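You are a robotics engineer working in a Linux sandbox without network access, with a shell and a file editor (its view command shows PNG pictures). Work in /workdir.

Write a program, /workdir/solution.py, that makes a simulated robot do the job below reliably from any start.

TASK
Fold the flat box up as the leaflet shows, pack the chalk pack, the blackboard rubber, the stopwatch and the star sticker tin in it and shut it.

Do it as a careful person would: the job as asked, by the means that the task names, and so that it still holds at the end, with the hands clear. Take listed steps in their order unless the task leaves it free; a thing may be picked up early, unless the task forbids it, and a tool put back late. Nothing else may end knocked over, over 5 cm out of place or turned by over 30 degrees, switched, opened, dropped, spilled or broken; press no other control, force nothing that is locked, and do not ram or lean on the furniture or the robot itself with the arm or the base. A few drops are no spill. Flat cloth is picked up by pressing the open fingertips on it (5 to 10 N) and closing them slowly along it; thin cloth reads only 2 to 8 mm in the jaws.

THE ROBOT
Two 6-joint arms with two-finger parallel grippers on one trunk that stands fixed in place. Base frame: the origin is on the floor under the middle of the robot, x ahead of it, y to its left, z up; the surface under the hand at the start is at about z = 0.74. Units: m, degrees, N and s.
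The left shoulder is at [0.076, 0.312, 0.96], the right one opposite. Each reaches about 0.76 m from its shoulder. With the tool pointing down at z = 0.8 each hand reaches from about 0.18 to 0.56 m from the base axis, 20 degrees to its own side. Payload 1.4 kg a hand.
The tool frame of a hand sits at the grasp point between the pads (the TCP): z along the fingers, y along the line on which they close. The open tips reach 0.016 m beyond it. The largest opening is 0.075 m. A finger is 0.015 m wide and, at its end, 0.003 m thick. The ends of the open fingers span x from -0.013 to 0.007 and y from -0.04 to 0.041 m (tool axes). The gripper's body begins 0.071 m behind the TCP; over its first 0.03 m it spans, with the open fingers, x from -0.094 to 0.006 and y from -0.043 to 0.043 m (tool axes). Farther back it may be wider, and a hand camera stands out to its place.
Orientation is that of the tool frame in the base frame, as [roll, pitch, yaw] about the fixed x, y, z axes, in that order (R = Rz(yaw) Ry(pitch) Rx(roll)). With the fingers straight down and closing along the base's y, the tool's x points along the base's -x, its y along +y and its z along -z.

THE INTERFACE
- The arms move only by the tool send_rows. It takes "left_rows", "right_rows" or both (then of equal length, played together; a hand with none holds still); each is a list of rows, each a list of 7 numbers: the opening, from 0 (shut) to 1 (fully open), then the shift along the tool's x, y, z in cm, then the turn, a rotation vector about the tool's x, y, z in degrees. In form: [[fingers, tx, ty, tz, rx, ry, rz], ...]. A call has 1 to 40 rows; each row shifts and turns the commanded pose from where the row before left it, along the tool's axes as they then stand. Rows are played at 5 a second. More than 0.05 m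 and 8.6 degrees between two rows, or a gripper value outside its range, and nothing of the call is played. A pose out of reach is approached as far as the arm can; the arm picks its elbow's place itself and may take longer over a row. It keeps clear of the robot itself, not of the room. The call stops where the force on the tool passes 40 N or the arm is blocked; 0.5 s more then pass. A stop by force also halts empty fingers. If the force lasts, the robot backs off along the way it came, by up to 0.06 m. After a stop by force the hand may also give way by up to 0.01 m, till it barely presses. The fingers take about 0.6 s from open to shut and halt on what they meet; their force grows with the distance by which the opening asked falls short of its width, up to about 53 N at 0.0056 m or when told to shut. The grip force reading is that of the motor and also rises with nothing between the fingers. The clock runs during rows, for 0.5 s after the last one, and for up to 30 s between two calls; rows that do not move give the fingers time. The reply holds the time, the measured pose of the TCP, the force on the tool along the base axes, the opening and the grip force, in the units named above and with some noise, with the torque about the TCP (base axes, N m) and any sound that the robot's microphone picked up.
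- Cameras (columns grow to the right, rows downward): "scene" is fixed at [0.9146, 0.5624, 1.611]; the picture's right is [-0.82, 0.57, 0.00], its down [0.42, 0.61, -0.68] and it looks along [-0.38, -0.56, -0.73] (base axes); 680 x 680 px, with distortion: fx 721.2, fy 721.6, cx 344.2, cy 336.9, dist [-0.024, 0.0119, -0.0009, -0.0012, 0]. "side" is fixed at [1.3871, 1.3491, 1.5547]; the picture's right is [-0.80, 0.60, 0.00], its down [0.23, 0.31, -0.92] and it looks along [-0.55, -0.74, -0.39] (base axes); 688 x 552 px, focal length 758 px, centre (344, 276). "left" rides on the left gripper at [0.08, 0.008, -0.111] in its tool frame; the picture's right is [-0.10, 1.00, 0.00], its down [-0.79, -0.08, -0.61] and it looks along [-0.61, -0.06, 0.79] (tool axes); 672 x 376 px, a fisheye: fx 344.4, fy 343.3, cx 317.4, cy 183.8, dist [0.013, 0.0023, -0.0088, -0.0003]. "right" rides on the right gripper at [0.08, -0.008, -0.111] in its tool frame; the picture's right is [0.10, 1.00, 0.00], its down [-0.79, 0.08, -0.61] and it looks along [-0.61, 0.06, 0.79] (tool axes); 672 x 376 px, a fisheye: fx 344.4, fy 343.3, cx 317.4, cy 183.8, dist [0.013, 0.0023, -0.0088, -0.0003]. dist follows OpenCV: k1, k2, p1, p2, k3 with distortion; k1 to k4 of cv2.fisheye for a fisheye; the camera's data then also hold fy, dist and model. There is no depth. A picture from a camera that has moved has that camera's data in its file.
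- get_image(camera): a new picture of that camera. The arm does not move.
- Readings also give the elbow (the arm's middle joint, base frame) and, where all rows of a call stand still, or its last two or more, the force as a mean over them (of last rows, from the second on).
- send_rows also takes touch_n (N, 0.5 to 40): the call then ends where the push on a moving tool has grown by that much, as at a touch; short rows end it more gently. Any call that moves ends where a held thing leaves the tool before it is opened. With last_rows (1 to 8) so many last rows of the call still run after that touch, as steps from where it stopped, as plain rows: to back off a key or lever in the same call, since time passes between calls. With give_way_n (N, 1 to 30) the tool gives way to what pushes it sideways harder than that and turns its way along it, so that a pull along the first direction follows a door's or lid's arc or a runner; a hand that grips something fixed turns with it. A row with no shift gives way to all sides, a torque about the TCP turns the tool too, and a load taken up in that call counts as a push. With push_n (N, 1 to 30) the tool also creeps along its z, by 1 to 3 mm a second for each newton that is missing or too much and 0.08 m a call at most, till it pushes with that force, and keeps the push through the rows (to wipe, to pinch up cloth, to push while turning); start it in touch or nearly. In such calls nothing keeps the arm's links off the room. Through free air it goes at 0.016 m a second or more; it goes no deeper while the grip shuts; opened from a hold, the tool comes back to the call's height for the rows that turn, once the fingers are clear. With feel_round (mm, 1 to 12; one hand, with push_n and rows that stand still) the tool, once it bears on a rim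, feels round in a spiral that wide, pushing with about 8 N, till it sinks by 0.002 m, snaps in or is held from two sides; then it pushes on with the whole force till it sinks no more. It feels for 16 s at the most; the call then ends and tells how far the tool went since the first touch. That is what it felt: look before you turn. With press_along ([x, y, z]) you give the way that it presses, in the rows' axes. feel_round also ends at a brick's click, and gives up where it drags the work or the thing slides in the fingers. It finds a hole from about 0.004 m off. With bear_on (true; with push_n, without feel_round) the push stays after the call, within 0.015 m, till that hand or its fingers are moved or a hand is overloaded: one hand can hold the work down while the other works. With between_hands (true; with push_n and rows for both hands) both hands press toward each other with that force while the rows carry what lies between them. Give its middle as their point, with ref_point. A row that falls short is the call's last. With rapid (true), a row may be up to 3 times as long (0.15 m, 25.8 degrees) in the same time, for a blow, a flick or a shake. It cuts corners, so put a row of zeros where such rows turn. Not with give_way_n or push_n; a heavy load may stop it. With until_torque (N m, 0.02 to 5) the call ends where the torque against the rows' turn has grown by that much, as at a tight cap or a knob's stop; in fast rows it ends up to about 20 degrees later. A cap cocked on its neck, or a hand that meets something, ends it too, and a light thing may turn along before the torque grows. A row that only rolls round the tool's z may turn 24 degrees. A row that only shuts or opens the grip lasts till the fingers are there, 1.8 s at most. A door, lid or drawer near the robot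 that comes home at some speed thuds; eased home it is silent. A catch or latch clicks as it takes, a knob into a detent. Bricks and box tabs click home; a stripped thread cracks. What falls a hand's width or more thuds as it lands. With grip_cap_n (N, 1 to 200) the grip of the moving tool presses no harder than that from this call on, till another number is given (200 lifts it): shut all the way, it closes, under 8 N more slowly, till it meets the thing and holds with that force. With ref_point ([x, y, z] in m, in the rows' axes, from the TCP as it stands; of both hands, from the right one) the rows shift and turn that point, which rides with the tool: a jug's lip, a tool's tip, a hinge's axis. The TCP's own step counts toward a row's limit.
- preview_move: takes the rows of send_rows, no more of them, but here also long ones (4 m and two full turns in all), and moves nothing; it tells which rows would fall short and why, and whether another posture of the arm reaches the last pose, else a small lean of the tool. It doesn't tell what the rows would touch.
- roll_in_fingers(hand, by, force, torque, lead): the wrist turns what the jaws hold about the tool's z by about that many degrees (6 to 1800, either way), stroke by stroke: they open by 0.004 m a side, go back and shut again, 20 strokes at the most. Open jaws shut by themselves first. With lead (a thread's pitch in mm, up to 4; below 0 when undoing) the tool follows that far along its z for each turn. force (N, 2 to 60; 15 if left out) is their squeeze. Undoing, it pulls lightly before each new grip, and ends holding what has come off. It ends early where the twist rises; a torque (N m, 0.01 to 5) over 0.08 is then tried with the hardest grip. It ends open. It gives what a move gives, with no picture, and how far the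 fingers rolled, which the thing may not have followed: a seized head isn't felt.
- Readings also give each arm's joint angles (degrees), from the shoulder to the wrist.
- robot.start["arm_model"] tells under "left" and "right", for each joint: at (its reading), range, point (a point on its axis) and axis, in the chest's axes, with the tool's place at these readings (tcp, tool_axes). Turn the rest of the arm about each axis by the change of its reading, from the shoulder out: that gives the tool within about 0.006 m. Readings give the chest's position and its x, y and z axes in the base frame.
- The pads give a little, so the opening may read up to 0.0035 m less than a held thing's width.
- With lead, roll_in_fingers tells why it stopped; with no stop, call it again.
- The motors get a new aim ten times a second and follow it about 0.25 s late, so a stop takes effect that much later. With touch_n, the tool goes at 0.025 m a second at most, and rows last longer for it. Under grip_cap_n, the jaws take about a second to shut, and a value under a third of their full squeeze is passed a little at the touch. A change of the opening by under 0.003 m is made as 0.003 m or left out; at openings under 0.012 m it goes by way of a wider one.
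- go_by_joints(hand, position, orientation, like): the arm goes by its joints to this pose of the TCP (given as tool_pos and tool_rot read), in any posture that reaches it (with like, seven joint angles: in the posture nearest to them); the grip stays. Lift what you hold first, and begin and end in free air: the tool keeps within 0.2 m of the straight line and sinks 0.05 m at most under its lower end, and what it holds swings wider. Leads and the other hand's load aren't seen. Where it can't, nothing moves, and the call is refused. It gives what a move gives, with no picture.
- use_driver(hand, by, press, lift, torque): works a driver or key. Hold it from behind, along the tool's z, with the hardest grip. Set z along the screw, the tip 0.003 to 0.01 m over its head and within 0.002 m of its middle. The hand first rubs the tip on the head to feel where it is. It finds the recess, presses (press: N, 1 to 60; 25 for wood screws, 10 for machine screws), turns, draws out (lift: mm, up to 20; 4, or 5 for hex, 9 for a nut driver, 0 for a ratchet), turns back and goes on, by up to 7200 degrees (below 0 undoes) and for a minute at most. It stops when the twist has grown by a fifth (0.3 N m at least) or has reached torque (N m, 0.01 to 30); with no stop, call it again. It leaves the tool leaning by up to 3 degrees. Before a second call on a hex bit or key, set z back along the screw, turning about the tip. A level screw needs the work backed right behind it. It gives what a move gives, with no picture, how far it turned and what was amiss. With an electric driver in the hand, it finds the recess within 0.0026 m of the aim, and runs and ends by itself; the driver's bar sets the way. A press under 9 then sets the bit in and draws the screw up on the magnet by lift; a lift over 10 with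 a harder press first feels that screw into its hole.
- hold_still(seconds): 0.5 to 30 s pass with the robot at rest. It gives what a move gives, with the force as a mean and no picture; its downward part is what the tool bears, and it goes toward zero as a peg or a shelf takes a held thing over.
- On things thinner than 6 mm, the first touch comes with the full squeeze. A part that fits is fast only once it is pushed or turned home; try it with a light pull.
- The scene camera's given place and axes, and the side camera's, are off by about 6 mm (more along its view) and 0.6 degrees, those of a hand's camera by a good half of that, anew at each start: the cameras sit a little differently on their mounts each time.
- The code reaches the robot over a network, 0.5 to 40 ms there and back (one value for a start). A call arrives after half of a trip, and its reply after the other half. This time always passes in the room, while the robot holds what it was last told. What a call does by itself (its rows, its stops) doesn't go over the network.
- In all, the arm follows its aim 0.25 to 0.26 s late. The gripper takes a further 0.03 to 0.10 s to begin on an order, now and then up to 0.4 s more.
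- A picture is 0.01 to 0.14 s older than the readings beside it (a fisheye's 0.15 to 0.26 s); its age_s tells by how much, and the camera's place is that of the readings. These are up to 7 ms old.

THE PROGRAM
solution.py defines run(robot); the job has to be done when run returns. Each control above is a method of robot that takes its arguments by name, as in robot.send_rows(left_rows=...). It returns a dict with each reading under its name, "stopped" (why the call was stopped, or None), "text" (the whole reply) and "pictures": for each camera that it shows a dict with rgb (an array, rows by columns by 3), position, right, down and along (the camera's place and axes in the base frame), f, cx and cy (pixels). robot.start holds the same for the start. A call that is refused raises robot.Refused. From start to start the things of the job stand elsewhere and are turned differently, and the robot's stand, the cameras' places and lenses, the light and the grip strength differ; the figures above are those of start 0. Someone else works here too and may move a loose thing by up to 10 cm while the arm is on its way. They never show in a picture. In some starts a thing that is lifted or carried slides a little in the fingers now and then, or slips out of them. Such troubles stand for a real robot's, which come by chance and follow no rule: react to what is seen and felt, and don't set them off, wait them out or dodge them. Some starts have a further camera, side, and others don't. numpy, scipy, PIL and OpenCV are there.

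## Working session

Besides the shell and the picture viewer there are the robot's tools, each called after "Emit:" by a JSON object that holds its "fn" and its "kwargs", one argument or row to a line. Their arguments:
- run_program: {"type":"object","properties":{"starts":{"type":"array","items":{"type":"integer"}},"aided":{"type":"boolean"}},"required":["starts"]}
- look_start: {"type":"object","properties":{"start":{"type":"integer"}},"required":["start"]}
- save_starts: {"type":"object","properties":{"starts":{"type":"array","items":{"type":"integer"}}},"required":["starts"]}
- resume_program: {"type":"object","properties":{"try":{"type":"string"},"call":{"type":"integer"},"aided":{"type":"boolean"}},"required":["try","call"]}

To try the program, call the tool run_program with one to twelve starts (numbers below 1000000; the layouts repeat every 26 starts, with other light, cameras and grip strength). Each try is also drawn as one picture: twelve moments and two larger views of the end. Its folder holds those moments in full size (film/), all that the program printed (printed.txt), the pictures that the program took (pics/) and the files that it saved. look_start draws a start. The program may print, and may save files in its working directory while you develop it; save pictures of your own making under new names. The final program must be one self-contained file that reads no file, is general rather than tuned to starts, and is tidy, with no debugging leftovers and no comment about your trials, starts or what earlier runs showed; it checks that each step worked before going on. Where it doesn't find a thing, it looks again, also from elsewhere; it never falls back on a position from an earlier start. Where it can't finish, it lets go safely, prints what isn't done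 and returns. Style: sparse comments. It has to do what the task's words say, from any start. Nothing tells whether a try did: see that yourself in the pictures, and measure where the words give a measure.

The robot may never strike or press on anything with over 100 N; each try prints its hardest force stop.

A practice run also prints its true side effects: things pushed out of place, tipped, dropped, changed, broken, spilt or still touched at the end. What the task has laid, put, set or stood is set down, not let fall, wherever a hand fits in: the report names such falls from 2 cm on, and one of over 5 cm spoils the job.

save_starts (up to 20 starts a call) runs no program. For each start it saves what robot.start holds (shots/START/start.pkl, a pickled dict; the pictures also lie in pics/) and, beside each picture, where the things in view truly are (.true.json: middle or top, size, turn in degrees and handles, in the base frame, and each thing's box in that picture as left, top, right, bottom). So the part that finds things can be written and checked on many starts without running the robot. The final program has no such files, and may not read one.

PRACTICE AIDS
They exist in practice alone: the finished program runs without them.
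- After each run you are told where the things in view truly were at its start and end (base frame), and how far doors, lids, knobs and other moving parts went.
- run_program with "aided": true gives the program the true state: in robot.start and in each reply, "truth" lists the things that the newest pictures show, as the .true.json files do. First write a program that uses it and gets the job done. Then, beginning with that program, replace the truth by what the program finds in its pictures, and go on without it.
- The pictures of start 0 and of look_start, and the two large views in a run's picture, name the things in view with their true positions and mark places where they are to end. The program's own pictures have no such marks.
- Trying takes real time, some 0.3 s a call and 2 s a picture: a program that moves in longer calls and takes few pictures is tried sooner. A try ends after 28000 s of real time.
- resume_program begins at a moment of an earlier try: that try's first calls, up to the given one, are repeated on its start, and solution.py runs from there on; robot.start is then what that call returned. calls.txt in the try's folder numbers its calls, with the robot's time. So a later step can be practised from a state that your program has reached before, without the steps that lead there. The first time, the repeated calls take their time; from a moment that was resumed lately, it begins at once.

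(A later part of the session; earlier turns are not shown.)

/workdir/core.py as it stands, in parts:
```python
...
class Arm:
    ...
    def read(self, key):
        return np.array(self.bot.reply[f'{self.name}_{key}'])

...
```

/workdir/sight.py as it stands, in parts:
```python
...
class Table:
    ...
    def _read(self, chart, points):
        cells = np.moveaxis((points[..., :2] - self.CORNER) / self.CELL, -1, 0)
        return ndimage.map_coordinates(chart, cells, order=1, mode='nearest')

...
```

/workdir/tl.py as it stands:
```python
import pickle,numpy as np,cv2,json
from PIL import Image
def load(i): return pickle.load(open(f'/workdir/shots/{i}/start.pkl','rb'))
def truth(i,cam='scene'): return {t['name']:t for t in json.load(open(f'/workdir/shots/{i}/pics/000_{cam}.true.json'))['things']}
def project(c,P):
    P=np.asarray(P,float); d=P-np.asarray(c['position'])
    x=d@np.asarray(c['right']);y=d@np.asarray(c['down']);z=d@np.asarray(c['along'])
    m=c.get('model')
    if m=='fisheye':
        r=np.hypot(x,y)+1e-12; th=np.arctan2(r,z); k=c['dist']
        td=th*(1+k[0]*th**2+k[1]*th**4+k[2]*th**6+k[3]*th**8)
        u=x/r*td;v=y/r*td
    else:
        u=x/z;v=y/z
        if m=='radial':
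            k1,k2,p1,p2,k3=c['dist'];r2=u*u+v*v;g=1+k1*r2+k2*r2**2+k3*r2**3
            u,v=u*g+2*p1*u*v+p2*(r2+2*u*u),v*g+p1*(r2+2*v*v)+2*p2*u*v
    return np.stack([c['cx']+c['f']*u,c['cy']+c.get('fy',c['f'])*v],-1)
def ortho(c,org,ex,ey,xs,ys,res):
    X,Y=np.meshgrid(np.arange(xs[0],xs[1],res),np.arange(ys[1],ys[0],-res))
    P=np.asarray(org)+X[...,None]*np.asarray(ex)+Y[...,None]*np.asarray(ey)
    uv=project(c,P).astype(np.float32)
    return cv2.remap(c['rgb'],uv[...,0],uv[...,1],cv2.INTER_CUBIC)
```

```bash
cd /workdir && cat fold.py
```

```text
# ---------------------------------------------------------------- handling the box

FRONT = ('front', 'top', 'inner', 'left front ear', 'right front ear')
ABOVE_PADS = [*range(5, 10), *range(15, 35)]
FOLDING_PLACE = (0.383, -0.155, -132)
SET = 0.59  # share of its sharpest fold that a crease keeps after half a minute


def hand_of(name):
    return -1 if 'left' in name else 1


def rising(degrees, out=X):
    """The way along a flap that has risen so far, and the normal of its inner face."""
    c, s = heading(degrees)[:2]
    return out * c + Z * s, Z * c - out * s


def bear(arm, spot):
    """Touch lightly first, so that the force acts from where the fingertip really is."""
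    light = slack(spot).but(force=-5 * Z)
    arm.move(slack(spot).but(0.012 * Z), slack(spot), light, step=0.012)
    here = arm.tip(spot.at)
    arm.move(light.but(p=here), spot.but(p=here))
    arm.busy = True


def lift_off(arm, height=0.07):
    aim, arm.busy = slack(arm.aim), False
    return [aim, aim.but(0.012 * Z), aim.but(height * Z)]


def take(arm, grip, press=0):
    arm.move(grip, step=0.012)
    arm.move(*widths(grip, *np.linspace(0.7 * grip.width / MM, 0, 4), 0), grip.but(width=0, force=-press * Z))
    arm.busy = True


def let_go(arm, width=30, distance=0.055):
    aim, arm.busy = slack(arm.aim), False
    return [aim, *widths(aim, 0.4 * width, 0.8 * width, width, width), backed(aim, distance, width=width * MM)]


class Handler(Station):
    def holder(self, arm, worker, spots, boxes, force):
        """The best way for a shut hand to press one of the spots while the other arm is at work, and its room."""
        leans = [(0, 0), *product((15, 30, 42), range(0, 360, 45))]
        turns = np.array([attitude(camera, *lean) for camera in range(0, 360, 30) for lean in leans])
        aims = [Aim(p, R, 0, -force * Z) for p in self.box.point([(*spot, 3) for spot in spots])
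                for R in turns[inverse(arm.side, p - turns @ TIP, turns)[1] > 0] if self.table.support(p) > 0.008]
        if not aims:
            return None, -1
        room = margins(arm, [[aim] for aim in aims], self.around, worker)
        order = np.argsort([0.0003 * lean_of(aim) for aim in aims] - np.minimum(room, 0.025))[:400]
        aims = [aims[i] for i in order]
        room = margins(arm, [[aim, slack(aim).but(HOVER)] for aim in aims], boxes + self.around, worker)
        best = np.argmax(np.minimum(room, 0.025) - [0.0003 * lean_of(aim) for aim in aims])
        return aims[best], room[best]

    def teamwork(self, options, find_holder, most=3):
        """From options (arm, path, cost, details), the one that leaves most room with a holding hand beside it."""
        room = np.zeros(len(options))
        for arm in self.arms:
            own = [i for i, option in enumerate(options) if option[0] is arm]
            if own:
                room[own] = np.minimum(margins(arm, [options[i][1] for i in own], self.around), 0.02)
        best = -np.inf, None
        for i in np.argsort([option[2] for option in options] - room)[:most]:
            arm, path, cost, details = options[i]
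            if room[i] - cost > best[0]:
                hold, hold_room = find_holder(self.other(arm), Sweep(arm, path))
                self.note(arm.name, room[i], hold_room, cost)
                best = max(best, (min(room[i], hold_room) - cost, (arm, details, hold, min(room[i], hold_room))), key=lambda b: b[0])
        if best[1][3] < -0.012:
            raise Again('no room for both hands')
        return best[1][:3]

    def note(self, *what):
        pass

    def front_grips(self):
        return [self.box.aim((x, -83, 24), attitude(camera, lean, 0), 36)
                for x, camera, lean in product(range(-75, 76, 25), (0, 180), (-35, -20, 0, 20, 35))]

    def front_holder(self, arm, worker, boxes=()):
        grips = self.front_grips()
        room = margins(arm, [[grip, backed(grip, 0.05)] for grip in grips], self.around, worker)
        sweep = Sweep(arm, grips)
        own = np.min([sweep.gap_from(box, skip=FRONT) for box in [self.box, *boxes]], 0)
        room = np.minimum(room, np.where(own < 0.006, own - 0.02, own + 0.01))
        return grips[room.argmax()], room.max()

    def clearance(self, box, origins):
        """Room for the box at each origin: off the tray and the leaflet, clear of the robot, and on the table."""
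        R, t = panel_frames(box)
        rim = (np.einsum('nij,nj->ni', R[OWNER], SPOTS * MM) + t[OWNER])[::3] - box.origin + origins[:, None]
        feet = box.point([(x, y, 0) for x in (-90, 110) for y in (-95, 80)]) - box.origin + origins[:, None]
        return np.min([self.tray.distance(rim).min(1) - 0.012 - 0.02 * (self.tray.distance(rim * [1, 1, 0] + TABLE * Z).min(1) == 0),
                       self.table.distance(rim).min(1) - 0.015, rim[..., 0].min(1) - 0.165,
                       self.table.support(feet).min(1)], 0)

    def place_near(self, x, y, yaw):
        shifts = np.c_[np.mgrid[-0.1:0.11:0.01, -0.16:0.11:0.01].reshape(2, -1).T, np.zeros(21 * 27)]
        origins, best = shifts + [x, y, TABLE], (np.inf, None)
        for change in range(-24, 25, 3):
            lack = np.maximum(0.008 - self.clearance(Box(origins[0], yaw + change, self.box.angles), origins), 0)
            cost = ((shifts / 0.03) ** 2).sum(1) + (change / 9) ** 2 + (lack / 0.003) ** 2
            best = min(best, (cost.min(), Box(origins[cost.argmin()], yaw + change, self.box.angles)), key=lambda b: b[0])
        return best[1]

    def drag(self, goal):
        """Slide the flat blank a stretch toward the goal under both hands' fingertips."""
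        box = self.box
        share = min(1, 0.1 / np.linalg.norm(goal.origin - box.origin), 15 / max(abs(wrap(goal.yaw - box.yaw)), 1))
        stages = [between(box, goal, share * t / 0.8) for t in np.linspace(0, 1, 9)]
        options = {}
        for arm, rows in ((self.left, (-160, -110, -50, 10)), (self.right, (50, 110, 170, 230))):
            paths = []
            for x, y, lean, twist in product((-70, 0, 70), rows, (0, 15, 30, 42), (-60, 0, 60)):
                points = [stage.point((x, y, 3)) for stage in stages]
                R = natural(arm, points[4], lean, twist)
                pull = 3.5 * unit(points[-1] - points[0]) - 10 * Z
                if self.table.support(np.array(points)).min() > 0.015:
                    paths.append([Aim(p, R, 0, pull) for p in points])
            room = margins(arm, [path[::4] + [slack(path[0]).but(HOVER)] for path in paths], self.around)
            score = np.minimum(room, 0.02) - [0.0003 * lean_of(path[0]) for path in paths]
            options[arm] = [(score[i], paths[i]) for i in np.argsort(-score)[:25]]

        def merit(pair):
            (ours, left), (theirs, right) = pair
            gap = Sweep(self.left, left[::8]).gap_to(Sweep(self.right, right[::8])).min() - 0.02
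            return min(ours, theirs, gap) + 0.03 * np.linalg.norm(left[0].p - right[0].p)

        paths = {arm: path for arm, (_, path) in zip(self.arms, max(product(*options.values()), key=merit))}
        self.approach({arm: slack(path[0]).but(HOVER) for arm, path in paths.items()})
        for arm, path in paths.items():
            bear(arm, path[0].but(force=-10 * Z))
        self.box = between(box, goal, share)
        self.bot.move({arm: [aim.but(arm.aim.p - path[0].p) for aim in path] for arm, path in paths.items()}, step=0.008)
        self.bot.move({arm: lift_off(arm) for arm in self.arms})

    def wall_grips(self):
        if self.box.angles['inner'] > 80:
            return self.front_grips()
        grips = []
        for name in ('left side', 'right side'):
            s = hand_of(name)
            for y, flip, lean in product((-25, 0, 25), (-1, 1), (-30, -15, 0, 15, 30)):
                R = turn(Z, lean) @ np.column_stack([s * flip * Y, -flip * Z, -s * X])
                if self.box.angles[name] > 25:
                    grips.append(self.box.aim((s * 128, y, MID), R, 40, name=name))
        return grips

    def haul(self, arm, goal):
        """Take the box, held by a wall, as far toward the goal as the arm has room."""
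        grip = slack(arm.aim)
        stages = [between(self.box, goal, t) for t in np.linspace(0, 1, 9)]
        path = [carried(grip, self.box, stage).but(0.004 * Z) for stage in stages]
        room = margins(arm, [[aim] for aim in path], self.around, Sweep(self.other(arm), [self.other(arm).aim]))
        end = max(np.cumprod(room > min(room[0], 0.003) - 0.003).sum() - 1, 0)
        self.box = stages[end]
        arm.move(*path[:end + 1], path[end].but(-0.004 * Z), path[end].but(-0.004 * Z, force=-6 * Z))

    def carry(self, goal):
        stages = [between(self.box, goal, t) for t in np.linspace(0, 1, 5)]
        grips, best = self.wall_grips(), (-np.inf, None, None)
        skip = FRONT if self.box.angles['inner'] > 80 else family('left side') + family('right side')
        for arm in self.arms:
            room = margins(arm, [[aim] for grip in grips for aim in [backed(grip, 0.05)] + [carried(grip, self.box, stage) for stage in stages]],
                           self.around).reshape(len(grips), -1)
            room[:, 0] = np.minimum(room[:, 0], Sweep(arm, grips).gap_from(self.box, skip=skip) - 0.004)
            score = np.clip(np.minimum.accumulate(room, 1), -0.005, 0.012).sum(1) - [2e-4 * lean_of(grip) for grip in grips]
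            best = max(best, (score.max(), arm, grips[score.argmax()]), key=lambda b: b[0])
        _, arm, grip = best
        self.approach({arm: backed(grip, 0.05), self.other(arm): parking(self.other(arm))[0]})
        take(arm, grip)
        self.haul(arm, goal)
        arm.move(*let_go(arm))

    def free_hands(self):
        """Let go of whatever the hands hold or press, and draw them back."""
        for arm in self.arms:
            arm.relax()
            if arm.aim.p[2] < 0.9 or arm.busy:
                arm.aim = arm.aim.but(p=arm.tip(arm.aim.at))
                try:
                    arm.move(*let_go(arm, max(arm.width / MM + 12, arm.aim.width / MM), 0.045))
                except Again:
                    pass

    def achieve(self, what, step, done, doubts=(), place=None, tries=4):
        """Repeat a step, with the box near the place that suits it, till the pictures show it done."""
        moves = 0
        while not done(self.box.angles):
            goal = place and self.place_near(*place)
            astray = goal and (np.linalg.norm(goal.origin - self.box.origin) > 0.022 or abs(wrap(goal.yaw - self.box.yaw)) > 7)
            if tries == 0:
                raise GiveUp(what)
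            try:
                if astray and moves < 7:
                    moves, open_doubts = moves + 1, {}
                    (self.carry if self.wall_grips() else self.drag)(goal)
                else:
                    tries, open_doubts = tries - 1, doubts
                    step()
            except Again as reason:
                self.note(reason)
                self.free_hands()
            self.look(doubts=open_doubts)


# ---------------------------------------------------------------- sides, ears and front wall


class Folder(Handler):
    def lift_blank(self):
        """Pin the left side, get the blank up by its right edge, and so start both side creases."""
        box = self.box

        def plan(camera, y):
            def outer(p, lean, force=(0, 0, 0), width=75):
                R = turn(Y, lean) @ attitude(camera)
                return box.aim(p, R, width, force, at=TIP + np.sign(R[0, 1]) * Y * width / 2 * MM)

            def rim(angle, radius=252.3, over=0):
                return np.array([-101.5, y, MID]) + np.array([radius, over]) @ rising(angle)

            def hooked(angle, width=75):
                lean, depth = np.interp(angle, [6, 58], [25, 32]), np.interp(angle, [6, 58], [24, 32])
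                return outer(rim(angle, over=-1.5) - depth * rising(90 - lean)[0], lean, width=width)

            butt = [outer((159, y, z), 3.5) for z in (60, 12, 4, 0)]
            butt += [outer((x, y, 0), 3.5, (-push, 0, -4)) for x, push in ((158, 0), (156, 2), (154, 4), (152, 7), (151, 9))]
            flick = [outer(rim(a, over=-1.5), 3.5 - min(0.7 * a, 23), np.array([-9, 1.5]) @ rising(a))
                     for a in (2, 6, 12, 19, 26, 33, 38)]
            flick += [outer(rim(38, 268), -17), outer(rim(27, 274), 0)]
            hook = [outer(p, 25) for p in ((175, y, 50), (170, y, 7), (140, y, 5))] + [hooked(a) for a in range(6, 59, 4)]
            hook += [hooked(58, width) for width in (65, 52, 39, 26, 13, 0, 0)]
            lower = []
            for tilt in np.linspace(58, 0, 13):
                flap = 58 + (58 - tilt) * 0.45
                p = rim(tilt, 203) + 17 * rising(flap)[0]
                lower.append(box.aim(p, turn(Y, 90 - flap) @ attitude(camera)))
            return butt, flick, hook, lower

        options = []
        for camera, y in product((90, -90), (0, 30, 55)):
            parts = plan(camera, y)
            path = [parts[0][0], parts[0][-1], parts[1][3], parts[1][6], *parts[2][1:16:4], parts[3][0], parts[3][-1]]
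            options.append((self.right, path, 1e-4 * abs(y - 30), parts))
        tilted = [box.folded({'left side': a}).resting_on('left side') for a in (30, 60)]
        spots = [(-124, y) for y in (-45, 0, 45)]
        _, (butt, flick, hook, lower), pin = self.teamwork(options, lambda *both: self.holder(*both, spots, tilted, 22))
        started = box.angles['left side'] > 9
        self.approach({self.left: slack(pin).but(HOVER), self.right: hook[0] if started else butt[0]})
        bear(self.left, pin)
        if not started:
            self.right.move(*butt, step=0.012)
            self.right.move(*flick, step=0.045, degrees=8)
        self.right.move(*hook)
        self.right.busy = True
        self.box = box.folded({'left side': 27, 'right side': 42})
        off = lift_off(self.left)
        self.left.move(*off[:2], off[1].but(box.R @ [-0.05, 0, 0.08]))
        self.right.move(*lower, lower[-1].but(force=-8 * Z))
        self.bot.wait(3)
        self.right.move(*let_go(self.right, 36))

    def fold_side(self, name, press):
        """Push a side over almost flat and hold it there, so that it springs back to upright."""
        box, s, start = self.box, hand_of(name), self.box.angles[name]

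        def plan(camera, y, tilt):
            def at(angle, force=0):
                lean = np.interp(angle, [30, 75, 110], [35, 10, 0])
                along, inward = rising(angle, s * X)
                finger = rising(max(angle, 90 - lean), s * X)
                depth, off = np.interp(angle, [90, 130], [13, 9]), np.interp(angle, [90, 120, 150], [5, 3.5, 2.5])
                p = np.array([s * 101.5, y, MID]) + 49.3 * along - np.array([depth, off]) @ finger
                return box.aim(p, turn(Y, s * lean) @ attitude(camera, tilt, -90), 0, force * inward)
            return at

        options = []
        for arm, camera, y, tilt in product(self.arms, (90, -90), (-45, 0, 45), (0, 12, 24)):
            at = plan(camera, y, tilt)
            path = [at(start).but(box.R @ X * s * 0.015 + 0.05 * Z), at(start), at(75, 3), at(110, 6), at(150, press)]
            options.append((arm, path, 1e-4 * abs(y) + 4e-4 * tilt, at))
        spots = list(product((-80, -40, 0, 40, 80), (-165, -115, -50, 50, 112, 170)))
        boxes = [box.folded({name: a}) for a in (start, 80, 120, 150)]
        arm, at, hold = self.teamwork(options, lambda *both: self.holder(*both, spots, boxes, 20))
        beside = at(start).but(box.R @ X * s * 0.015)
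        self.approach({arm: beside.but(0.05 * Z), self.other(arm): slack(hold).but(HOVER)})
        bear(self.other(arm), hold)
        arm.move(beside, *[at(a, np.interp(a, [start, 135], [0, 7])) for a in np.linspace(start, 135, 12)])
        self.box = box.folded({name: 88, **{ear: -10 for ear in family(name)[1:]}})
        for force in (10, 13, press):
            arm.move(at(150, force))
            self.bot.wait(1)
        self.bot.wait(30)
        beside = at(90).but(box.R @ X * s * 0.012)
        arm.move(*[at(a) for a in np.linspace(150, 90, 7)], beside, beside.but(0.05 * Z))
        self.other(arm).move(*lift_off(self.other(arm)))

    def fold_ear(self, name, top):
        """Take an ear by its faces from above and roll the wrist."""
        s, way, now = hand_of(name), 1 if 'back' in name else -1, self.box.angles[name]
        box = self.box.folded({PANELS[name][0]: 90})

        def plan(flip):
            R = np.column_stack([flip * way * Y, np.cross(-s * X, flip * way * Y), -s * X])
            p = (s * 133, way * (127 if flip > 0 else 113), MID)
            return lambda angle, width=0: box.folded({name: angle}).aim(p, R, width, name=name)

        options = []
        for arm, flip, ahead, end in product(self.arms, (1, -1), (0, 15, 30), (top, 110)):
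            at, start = plan(flip), now + ahead
            if start < end - 30 and (end == top or now < 45):
                path = [at(start, 55).but(0.04 * Z)] + [at(a) for a in np.linspace(start, end, 5)]
                options.append((arm, path, 2e-4 * ahead + 4e-4 * (top - end), (at, start, end)))
        spots = list(product((-65, 0, 65), (-165, -115, -45, 45, 112, 170, 240)))
        boxes = [box.folded({name: a}) for a in (0, 45, 90, 135)]
        arm, (at, start, end), hold = self.teamwork(options, lambda *both: self.holder(*both, spots, boxes, 11))
        self.approach({arm: at(start, 55).but(0.04 * Z), self.other(arm): slack(hold).but(HOVER)})
        bear(self.other(arm), hold)
        take(arm, at(start, 55))
        self.box = self.box.folded({name: SET * end})
        arm.move(*[at(a) for a in np.linspace(start, end, 15)])
        self.bot.wait(25 * (end == top))
        arm.move(*[at(a) for a in np.linspace(end, SET * end, 9)], *let_go(arm))
        self.other(arm).move(*lift_off(self.other(arm)))

    def start_front(self, tilt=52):
        """Pin the front wall and tip the box toward it by its right side, so that a finger gets under the wall later."""
        box, options = self.box, []
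        for camera, lean, y in product((-90, 90), (0, 15, 25), (0, 20)):
            grip = box.aim((101.5, y, 26), attitude(camera, lean, 90), 40)
            path = [about(grip.but(width=0), box.point((0, -86.5, MID)), box.R @ X, a) for a in np.linspace(0, tilt, 11)]
            options.append((self.right, [grip.but(HOVER)] + path[::2], 2e-4 * (25 - lean), (grip, path)))
        spots = [(x, -116) for x in (-50, -20, 10)]
        boxes = [box.folded({'front': a}).resting_on('front') for a in (0, tilt)]
        _, (grip, path), pin = self.teamwork(options, lambda *both: self.holder(*both, spots, boxes, 20))
        self.approach({self.right: grip.but(HOVER), self.left: slack(pin).but(HOVER)})
        bear(self.left, pin)
        take(self.right, grip)
        self.right.move(*path)
        self.box = box.folded({'front': 22})
        self.bot.wait(3)
        self.right.move(*path[:3:-1])
        off = lift_off(self.left, 0.02)
        self.left.move(*off, off[-1].but(box.R @ [0, -0.04, 0.05]))
        self.right.move(*path[3::-1], *let_go(self.right))

    def fold_front(self):
        """Raise the front wall, roll it over the ears between the open fingers, and pinch its tabs into their slots."""
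        box, start = self.box, self.box.angles['front']

        def plan(camera, first_x, first_tilt):
            def finger(which, y, z, lean, width, force=(0, 0), x=-30, tilt=0):
                R = turn(X, lean) @ attitude(camera, tilt, 180)
                return box.aim((x, y, z), R, width, (0, *force), at=TIP + which * np.sign(R[1, 1]) * Y * width / 2 * MM)

            def raising(angle):
                lean = np.interp(angle, [50, 90], [28, 20])
                along, inward = rising(angle, -Y)
                p = [0, -86.5, MID] + 104 * along - np.array([16, 4]) @ rising(max(angle, 90 - lean), -Y)
                x, tilt = np.interp(angle, [45, 90], [first_x, -30]), np.interp(angle, [45, 90], [first_tilt, 0])
                return finger(1, *p[1:], lean, np.interp(angle, [30, 70], [0, 62]), 3 * inward[1:], x, tilt)

            def rolling(angle):
                (c, s), (half_c, half_s) = heading(angle)[:2], heading(angle / 2)[:2]
                y, z = -86.5 + 6.8 * half_s + 36 * s - 4 * c, 50.6 + 6.8 * half_c + 36 * c + 2 * s
                lean, force = np.interp(angle, [90, 140, 180], [20, 6, 0]), np.interp(angle, [0, 30, 100, 180], [4, 7, 7, 0])
                width = (y + 89) / heading(lean)[0] + np.interp(angle, [60, 100], [25, 0]) if angle > 60 else 62
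                return finger(1, y, z, lean, min(width, 62), (force * max(c, 0), -force * s))

            up = [raising(a) for a in range(15, 91, 5) if a > min(start, 80) - 5]
            down = [slack(up[0]).but(box.R @ [0, -0.025, z]) for z in (0.05, 0)]
            low = [finger(1, -62, 20, 0, 30)] + [finger(1, -60, z, 0, 32) for z in (12, 6, 6)]
            return down, up, [rolling(a) for a in range(10, 171, 10)], low, [finger(-1, -89, 6, 0, w) for w in (24, 18, 12, 0)]

        options = []
        for camera, x, tilt in product((0, 180), (-30, -60), (0, 15)):
            down, up, over, low, pinch = parts = plan(camera, x, tilt)
            options.append((self.left, down + [up[0], up[len(up) // 2], up[-1]] + over[::4] + low[-1:], 3e-4 * tilt, parts))
        spots = list(product((-30, 0, 30, 65), (0, 25, 50)))
        arm, (down, up, over, low, pinch), hold = self.teamwork(options, lambda *both: self.holder(*both, spots, [box], 20))
        self.approach({arm: down[0], self.right: slack(hold).but(HOVER)})
        bear(self.right, hold)
        arm.move(*down)
        self.box = box.folded({'front': 52, 'top': 53, 'inner': 33, 'left front ear': 86, 'right front ear': 86})
        arm.follow(*up, stride=3, degrees=8)
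        arm.follow(*over, degrees=8)
        arm.relax()
        arm.move(low[0])
        arm.follow(*low[1:], stride=1)
        for aim in pinch:
            try:
                arm.move(aim, aim, aim)
            except Again:
                pass  # the wall leaves the fingers as its tabs snap in
        self.bot.wait(0.5)
        if arm.width < 0.0125:
            self.box = box.folded({'left side': 90, 'right side': 90, **dict(zip(FRONT, (90, 82, 98, 90, 90)))})
        arm.relax()
        arm.aim = Aim(arm.tip(), arm.aim.R)
        arm.move(*let_go(arm, 30, 0.08))
        self.right.move(*lift_off(self.right))

    def walls(self):
        sides = {'left side': 16, 'right side': 22}
        self.achieve('lifting the blank', self.lift_blank, lambda now: now['left side'] > 18 and now['right side'] > 25,
                     sides, FOLDING_PLACE, 6)
        for name in ('right side', 'left side'):
            presses = iter((15, 17, 19, 21))
            self.achieve(f'folding up the {name}', lambda: self.fold_side(name, next(presses)), lambda now: now[name] > 85,
                         {name: 30, **dict.fromkeys(family(name)[1:], 8)}, FOLDING_PLACE)
        for end, top, enough in (('front', 138, 74), ('back', 153, 85)):
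            for name in (f'right {end} ear', f'left {end} ear'):
                self.achieve(f'folding in the {name}', lambda: self.fold_ear(name, top), lambda now: now[name] > enough,
                             {name: 45}, FOLDING_PLACE)
        self.achieve('starting the front wall', self.start_front, lambda now: now['front'] > 15, {'front': 12}, FOLDING_PLACE)
        self.achieve('locking the front wall', self.fold_front, lambda now: now['front'] > 85 and now['inner'] > 80,
                     {'front': 35, 'inner': 30}, FOLDING_PLACE)
```

```bash
cd /workdir && cat dev2.py x1.py mock2.py && cat vt.py show.py
```

```text
import pickle,os,sys,time,traceback
SHORT={'left side':'Ls','right side':'Rs','left front ear':'LF','right front ear':'RF','left back ear':'LB','right back ear':'RB','front':'F','top':'T','inner':'I','back':'B','lid':'lid','tuck':'tk','left wing':'Lw','right wing':'Rw'}
LONG={'front':'front wall','top':'wall top','inner':'inner wall','back':'back wall','tuck':'lid flap','left wing':'left lid wing','right wing':'right lid wing'}
I=lambda v:'('+','.join('%d'%round(x) for x in v)+')'
class Proxy:
    def __init__(s,robot): s.robot,s.start,s.Refused,s.n,s.truth,s.fresh,s.t=robot,robot.start,robot.Refused,0,{},set(),0;s.take(robot.start)
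    def take(s,r):
        s.t=r.get('time_s',s.t)
        if r.get('truth'): s.fresh={x['name'] for x in r['truth']};s.truth.update({x['name']:x for x in r['truth']})
    def __getattr__(s,k):
        def f(**kw):
            s.n+=1;r=getattr(s.robot,k)(**kw);s.take(r)
            for c,p in r.get('pictures',{}).items(): p['n']=s.n
            if VERBOSE and k in('send_rows',) and JOB[0].table: say('  .',arms=[a for a in JOB[0].arms if a.name+'_rows' in kw],reply=r)
            return r
        return f
JOB=[None];VERBOSE=False;LOG=[];STATES={};SEEN=set()
def true_box(P):
    t=P.truth;fb=t['flat box'];yaw=fb['yaw']
    if {'flat box back wall','flat box front wall'}<=P.fresh:
        d=np.array(t['flat box back wall']['pivot'])-t['flat box front wall']['pivot'];yaw=np.degrees(np.arctan2(d[1],d[0]))-90
    return Box([*fb['centre'][:2],.74],yaw).folded({k:t['flat box '+LONG.get(k,k)]['now'] for k in SHORT if 'flat box '+LONG.get(k,k) in t})
def say(tag,arms=(),reply=None,show=None):
    job=JOB[0];P=job.bot.robot;b=job.box;out=f'{tag} #{P.n} t{P.t:.0f}'
    if 'flat box' in P.truth:
        T=true_box(P);out+=f" d{I(b.local(T.origin)[:2])}{wrap(T.yaw-b.yaw):+.0f}"+(f" tilt{P.truth['flat box']['tilt']}" if P.truth['flat box']['tilt']>1 else '')
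        for k in SHORT:
            fresh='flat box '+LONG.get(k,k) in P.fresh
            if reply is not None:
                if fresh and abs(T.angles[k]-b.angles[k])>3: out+=f' {SHORT[k]}={T.angles[k]:.0f}'
            elif k in(show or()) or fresh and abs(T.angles[k]-b.angles[k])>3.5: out+=f" {SHORT[k]}={b.angles[k]:.0f}/{T.angles[k]:.0f}{'' if fresh else '?'}"
    else: out+=' '+I([*b.origin[:2]*1000,b.yaw])+''.join(f' {SHORT[k]}={b.angles[k]:.0f}' for k in show or())
    if reply is not None:
        old=job.bot.reply;job.bot.reply=reply
        for h in arms: out+=f" |{h.name[0]} {I(b.local(h.tip(h.aim.at)))} F{I(b.R.T@h.read('ft_force'))} w{1000*h.width:.0f}"
        job.bot.reply=old
    print(out)
def snapshot(job):
    d={k:v for k,v in vars(job).items() if k not in('bot','arms','left','right','lenses','scene','table')}
    d['tray']=job.tray and(job.tray.foot,job.tray.yaw)
    return pickle.dumps(plain(dict(job=d,arms=[{k:v for k,v in vars(a).items() if k!='bot'} for a in job.arms],n=job.bot.robot.n)))
def plain(x):
    if isinstance(x,Box): return ('Box',x.origin,x.yaw,x.angles)
    if isinstance(x,Aim): return ('Aim',vars(x))
    if isinstance(x,Thing): return ('Thing',[k for k,v in THINGS().items() if v.colour is x.colour][0],x.foot,x.yaw)
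    if isinstance(x,dict): return {k:plain(v) for k,v in x.items()}
    if isinstance(x,list): return [plain(v) for v in x]
    return x
THINGS=lambda:{'tray':TRAY,**globals().get('ITEMS',{})}
def rich(x):
    if isinstance(x,tuple) and x and isinstance(x[0],str):
        return Box(*x[1:]) if x[0]=='Box' else Aim(**x[1]) if x[0]=='Aim' else THINGS()[x[1]].at(*x[2:]) if x[0]=='Thing' else x
    if isinstance(x,dict): return {k:rich(v) for k,v in x.items()}
    if isinstance(x,list): return [rich(v) for v in x]
    return x
def instrument(cls):
    look,survey,achieve,trk=cls.look,cls.survey,cls.achieve,track
    def track2(views,box,doubts):
        r=trk(views,box,doubts);track2.last=f'v{len(views)} s{r[1]:.2f}'
        P=JOB[0].bot.robot
        LOG.append(dict(n=P.n,views=[(v.lens,v.pose) for v in views],prior=plain(box),doubts=dict(doubts),truth='flat box' in P.truth and plain(true_box(P)),fresh=set(P.fresh)));return r
    globals()['track']=track2
    def look2(s,*a,**k):
        r=look(s,*a,**k);say('  look '+track2.last,show=k.get('doubts'));STATES[s.bot.robot.n]=snapshot(s);return r
    def survey2(s):
        survey(s);say('survey '+I([*s.box.origin[:2]*1000,s.box.yaw]));STATES[s.bot.robot.n]=snapshot(s)
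    def achieve2(s,what,*a,**k):
        if not a[1](s.box.angles): print(what,'at',I([*s.box.origin[:2]*1000,s.box.yaw]))
        return achieve(s,what,*a,**k)
    cls.look,cls.survey,cls.achieve=look2,survey2,achieve2
    cls.note=lambda s,*w:print('   ',*[round(1000*x) if isinstance(x,(float,np.floating)) else str(x)[:150] for x in w])
def begin(robot,cls,run=None,call=None):
    instrument(cls);P=Proxy(robot)
    if run:
        import glob;d=pickle.load(open(glob.glob(f'/workdir/runs/{run}*/state.pkl')[0],'rb'));st=rich(pickle.loads(d['states'][call]));STATES.update({k:v for k,v in d['states'].items() if k<=call})
        P.n=call;first=robot.start if 'left_tool_pos' in robot.start else P.hold_still(seconds=.5)
        P.start=dict(first,pictures=d['pictures']);job=cls(P);vars(job).update(st['job']);job.tray=TRAY.at(*st['job']['tray']);job.scene.pose=d['scene']
        job.table=Table.__new__(Table);vars(job.table).update(d['table'])
        for a,v in zip(job.arms,st['arms']): vars(a).update(v)
    else: job=cls(P)
    JOB[0]=job;return job
def finish(job,pics=True):
    pickle.dump(dict(states=STATES,pictures=job.bot.robot.start['pictures'],scene=job.scene.pose,table=job.table and vars(job.table)),open('state.pkl','wb'))
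    if pics:
        for e in LOG: e['views']=[({k:v for k,v in l.items() if k!='rgb'},cv2.imencode('.png',l['rgb'])[1],p) for l,p in e['views']]
        pickle.dump(LOG,open('log.pkl','wb'))
def run(robot):
    job=begin(robot,Folder)
    try:
        job.survey()
        for a in job.arms: print(I(a.errors*np.r_[[573]*6,[1000]*3,[573]*9]))
        print('tray',I([*job.tray.foot[:2]*1000,job.tray.yaw]))
        globals()['VERBOSE']=True
        job.achieve('lifting the blank', job.lift_blank, lambda now: now['left side'] > 18 and now['right side'] > 25,{'left side': 16, 'right side': 22}, FOLDING_PLACE, 2)
    except Exception: print(traceback.format_exc()[-700:])
    finally: finish(job)
"""kinematic dry run over layouts: mock2.py 'method names' starts..."""
import sys,os,time,pickle,traceback
from tl import load,truth
from multiprocessing import Pool
src=''.join(open(f'/workdir/{f}.py').read() for f in('core','plan','sight','job','fold','lid','pack') if os.path.exists(f'/workdir/{f}.py'));exec(src)
I=lambda v:'('+','.join('%d'%round(x) for x in v)+')'
def rpy(a): return Rotation.from_euler('xyz',a,degrees=True).as_matrix()
class Mock:
    class Refused(Exception): pass
    def __init__(s,n):
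        s.start=load(n);s.st={h:[np.array(s.start[h+'_tool_pos']),rpy(s.start[h+'_tool_rot']),1] for h in('left','right')};s.t=0;s.n=0
    def reply(s):
        r=dict(s.start);s.n+=1
        for h,(p,R,g) in s.st.items():
            r[h+'_tool_pos']=p.tolist();r[h+'_tool_rot']=Rotation.from_matrix(R).as_euler('xyz',degrees=True).tolist();r[h+'_grip_width']=g*.075
        return r
    def play(s,kw,real):
        for h in s.st:
            p,R,g=s.st[h]
            for i,row in enumerate(kw.get(h+'_rows',[])):
                row=np.array(row);assert np.linalg.norm(row[1:4])<=5 and np.linalg.norm(row[4:])<=8.6,row
                p=p+R@row[1:4]/100;R=R@spin(np.radians(row[4:]));g=row[0]
                q,m=inverse(1 if h=='left' else -1,p,R)
                if not real and (m<-19 or np.minimum(q-LOW,HIGH-q).min()<-.035): return f'{h} hand would fall short: row {i+1} {np.degrees(q).round()}'
            if real: s.st[h]=[p,R,g]
        return ''
    def send_rows(s,**kw): s.play(kw,True);return s.reply()
    def hold_still(s,seconds): return s.reply()
    def preview_move(s,**kw): s.n+=1;return dict(text=s.play(kw,False),stopped=None)
def layout(n):
    f=f'/workdir/v/lay{n}.pkl'
    if not os.path.exists(f):
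        v=View(load(n)['pictures']['scene']);fb=truth(n)['flat box'];box=Box([*fb['centre'][:2],.74],fb['yaw']);b=search(v,box,.05,range(-4,5))[1]
        Q=turn(Z,box.yaw-b.yaw);v.pose=box.origin+Q@(v.pose[0]-b.origin),Q@v.pose[1];resect(v,box,SCENE_DOUBT,(8,5,3));vs=[v]
        P=load(n)['pictures'];vs+=[View(P['side'])] if n in(4,6,8,11,13,22,25) else []
        tr=TRAY.at((.5,.1,.74),0).found(vs,.55)[0];tb=Table(vs,box,tr)
        pickle.dump((box.origin,box.yaw,tr.foot,tr.yaw,vars(tb)),open(f,'wb'))
    o,y,tf,ty,tv=pickle.load(open(f,'rb'));tb=Table.__new__(Table);vars(tb).update(tv);return Box(o,y),TRAY.at(tf,ty),tb
def make(n):
    Base=globals().get('Packer') or globals().get('Lidder') or Folder
    class J(Base):
        out=''
        def look(s,expected=(),doubts=(),**k): s.box=s.box.folded(dict(expected))
        def approach(s,goals): s.go(goals)
        def note(s,*w):
            if len(w)==1: s.out+=f' !{str(w[0])[:50]}'
            else: s.last=max(getattr(s,'last',-9),min(w[1],w[2]))
        def achieve(s,what,*a,**k):
            s.out+=' |'+''.join(x[0] for x in what.split()[-3:] if x not in('the','in','up'));s.last=-9;o=s.box
            try: Base.achieve(s,what,*a,**k)
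            finally: s.out+=(f' {1000*s.last:.0f}' if s.last>-9 else '')+(I([*s.box.origin[:2]*1000,s.box.yaw]) if np.linalg.norm(o.origin-s.box.origin)>.001 else '')
    j=J(Mock(n));j.box,j.tray,j.table=layout(n);j.go({a:parking(a)[1] for a in j.arms});return j
def one(n):
    t0=time.time();j=make(n)
    try: exec(sys.argv[1],globals(),dict(j=j,n=n))
    except (GiveUp,Again) as e: j.out+=f' GIVEUP {e}'
    except Exception: j.out+=traceback.format_exc()[-400:]
    return f'{n}:{j.out} [{j.bot.robot.n}c {time.time()-t0:.0f}s]'
if __name__=='__main__':
    with Pool(2) as p:
        for r in p.imap(one,[int(a) for a in sys.argv[2:]] or range(26)): print(r,flush=True)
from tl import load,truth
import pickle,time,sys
exec(''.join(open(f'/workdir/{f}.py').read() for f in('core','plan','sight')))
np.set_printoptions(suppress=True,linewidth=170,precision=1)
def tbox(t):
    fb=t['flat box'];yaw=fb['yaw']
    if 'flat box back wall' in t and 'flat box front wall' in t:
        d=np.array(t['flat box back wall']['pivot'])-t['flat box front wall']['pivot'];yaw=np.degrees(np.arctan2(d[1],d[0]))-90
    return Box([*fb['centre'][:2],.74],yaw)
def draw(view,box,reach=3,zoom=2,pad=20):
    e=Edges(view,box).match(reach);im=cv2.resize(view.lens['rgb'][...,::-1],None,fx=zoom,fy=zoom,interpolation=cv2.INTER_CUBIC)
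    for uv,al,f,s in zip(e.uv,e.along,e.found,e.seen):
        a,b=[tuple(np.rint(((uv+k*al+.5)*zoom-.5)*16).astype(int)) for k in(-3,3)];cv2.line(im,a,b,(0,255,0) if f else(0,0,255) if s else(255,128,0),1,cv2.LINE_AA,4)
    if not len(e.uv): return im
    lo=np.maximum(e.uv.min(0)-pad,0).astype(int)*zoom;hi=(e.uv.max(0)+pad).astype(int)*zoom
    return im[lo[1]:hi[1],lo[0]:hi[0]]
def sheet(ims,n=3,w=500,h=400,f='/workdir/v/a.png'):
    out=[]
    for im in ims:
        k=min(w/im.shape[1],h/im.shape[0]);im=cv2.resize(im,None,fx=k,fy=k,interpolation=cv2.INTER_AREA if k<1 else cv2.INTER_CUBIC);o=np.zeros((h,w,3),np.uint8);o[:im.shape[0],:im.shape[1]]=im[:h,:w];out.append(o)
    while len(out)%n: out.append(0*out[0])
    cv2.imwrite(f,np.vstack([np.hstack(out[i:i+n]) for i in range(0,len(out),n)]))
import sys,pickle,glob,cv2,numpy as np
run=sorted(glob.glob('runs/*'))[-1] if len(sys.argv)<2 or sys.argv[1]=='-' else glob.glob(f'runs/{sys.argv[1]}*')[0]
fs=sorted(glob.glob(run+'/film/*.png'));idx=[int(a) for a in sys.argv[2:]] or range(len(fs))
ims=[]
for i in idx:
    im=cv2.imread(fs[i])[40:340,170:490].copy();cv2.putText(im,fs[i].split('/')[-1][:-4],(3,14),0,.45,(0,255,255),1);ims.append(im)
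n=3 if len(ims)>4 else 2
while len(ims)%n: ims.append(0*ims[0])
cv2.imwrite('v/a.png',np.vstack([np.hstack(ims[i:i+n]) for i in range(0,len(ims),n)]));print([f.split('/')[-1] for f in fs])
```

```bash
cd /workdir && python - <<'E'
s=open('sight.py').read()
s=s.replace("""        cells = np.moveaxis((points[..., :2] - self.CORNER) / self.CELL, -1, 0)
        return ndimage.map_coordinates(chart, cells, order=1, mode='nearest')""","""        cells = (points[..., :2] - self.CORNER).reshape(-1, 2).T / self.CELL
        return ndimage.map_coordinates(chart, cells, order=1, mode='nearest').reshape(points.shape[:-1])""")
open('sight.py','w').write(s)
E
export OMP_NUM_THREADS=1 OPENBLAS_NUM_THREADS=1; time python mock2.py 'j.walls()' 14 1 18 10
```

```text
14: |lb 17(383,-145,-132) |rs 15 |ls 12 |rfe 11 |lfe 0 |rbe 20 |lbe 20 |fw 17 |fw 11 [251c 7s]
1: |lb !no room for both hands !no room for both hands !no room for both hands !no room for both hands !no room for both hands !no room for both hands -23(353,-195,-153) GIVEUP lifting the blank [30c 2s]
18: |lb 16(380,-139,-128) |rs 20 |ls 20 |rfe 20 |lfe -5 |rbe 20 |lbe 20 |fw 20 |fw 2 [281c 9s]
10: |lb 18(383,-175,-129) |rs 20 |ls 20 |rfe -7 |lfe -4 |rbe 20 |lbe 20 |fw 20 |fw 15 [251c 6s]
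real	0m13.557s
user	0m24.473s
sys	0m0.517s
```

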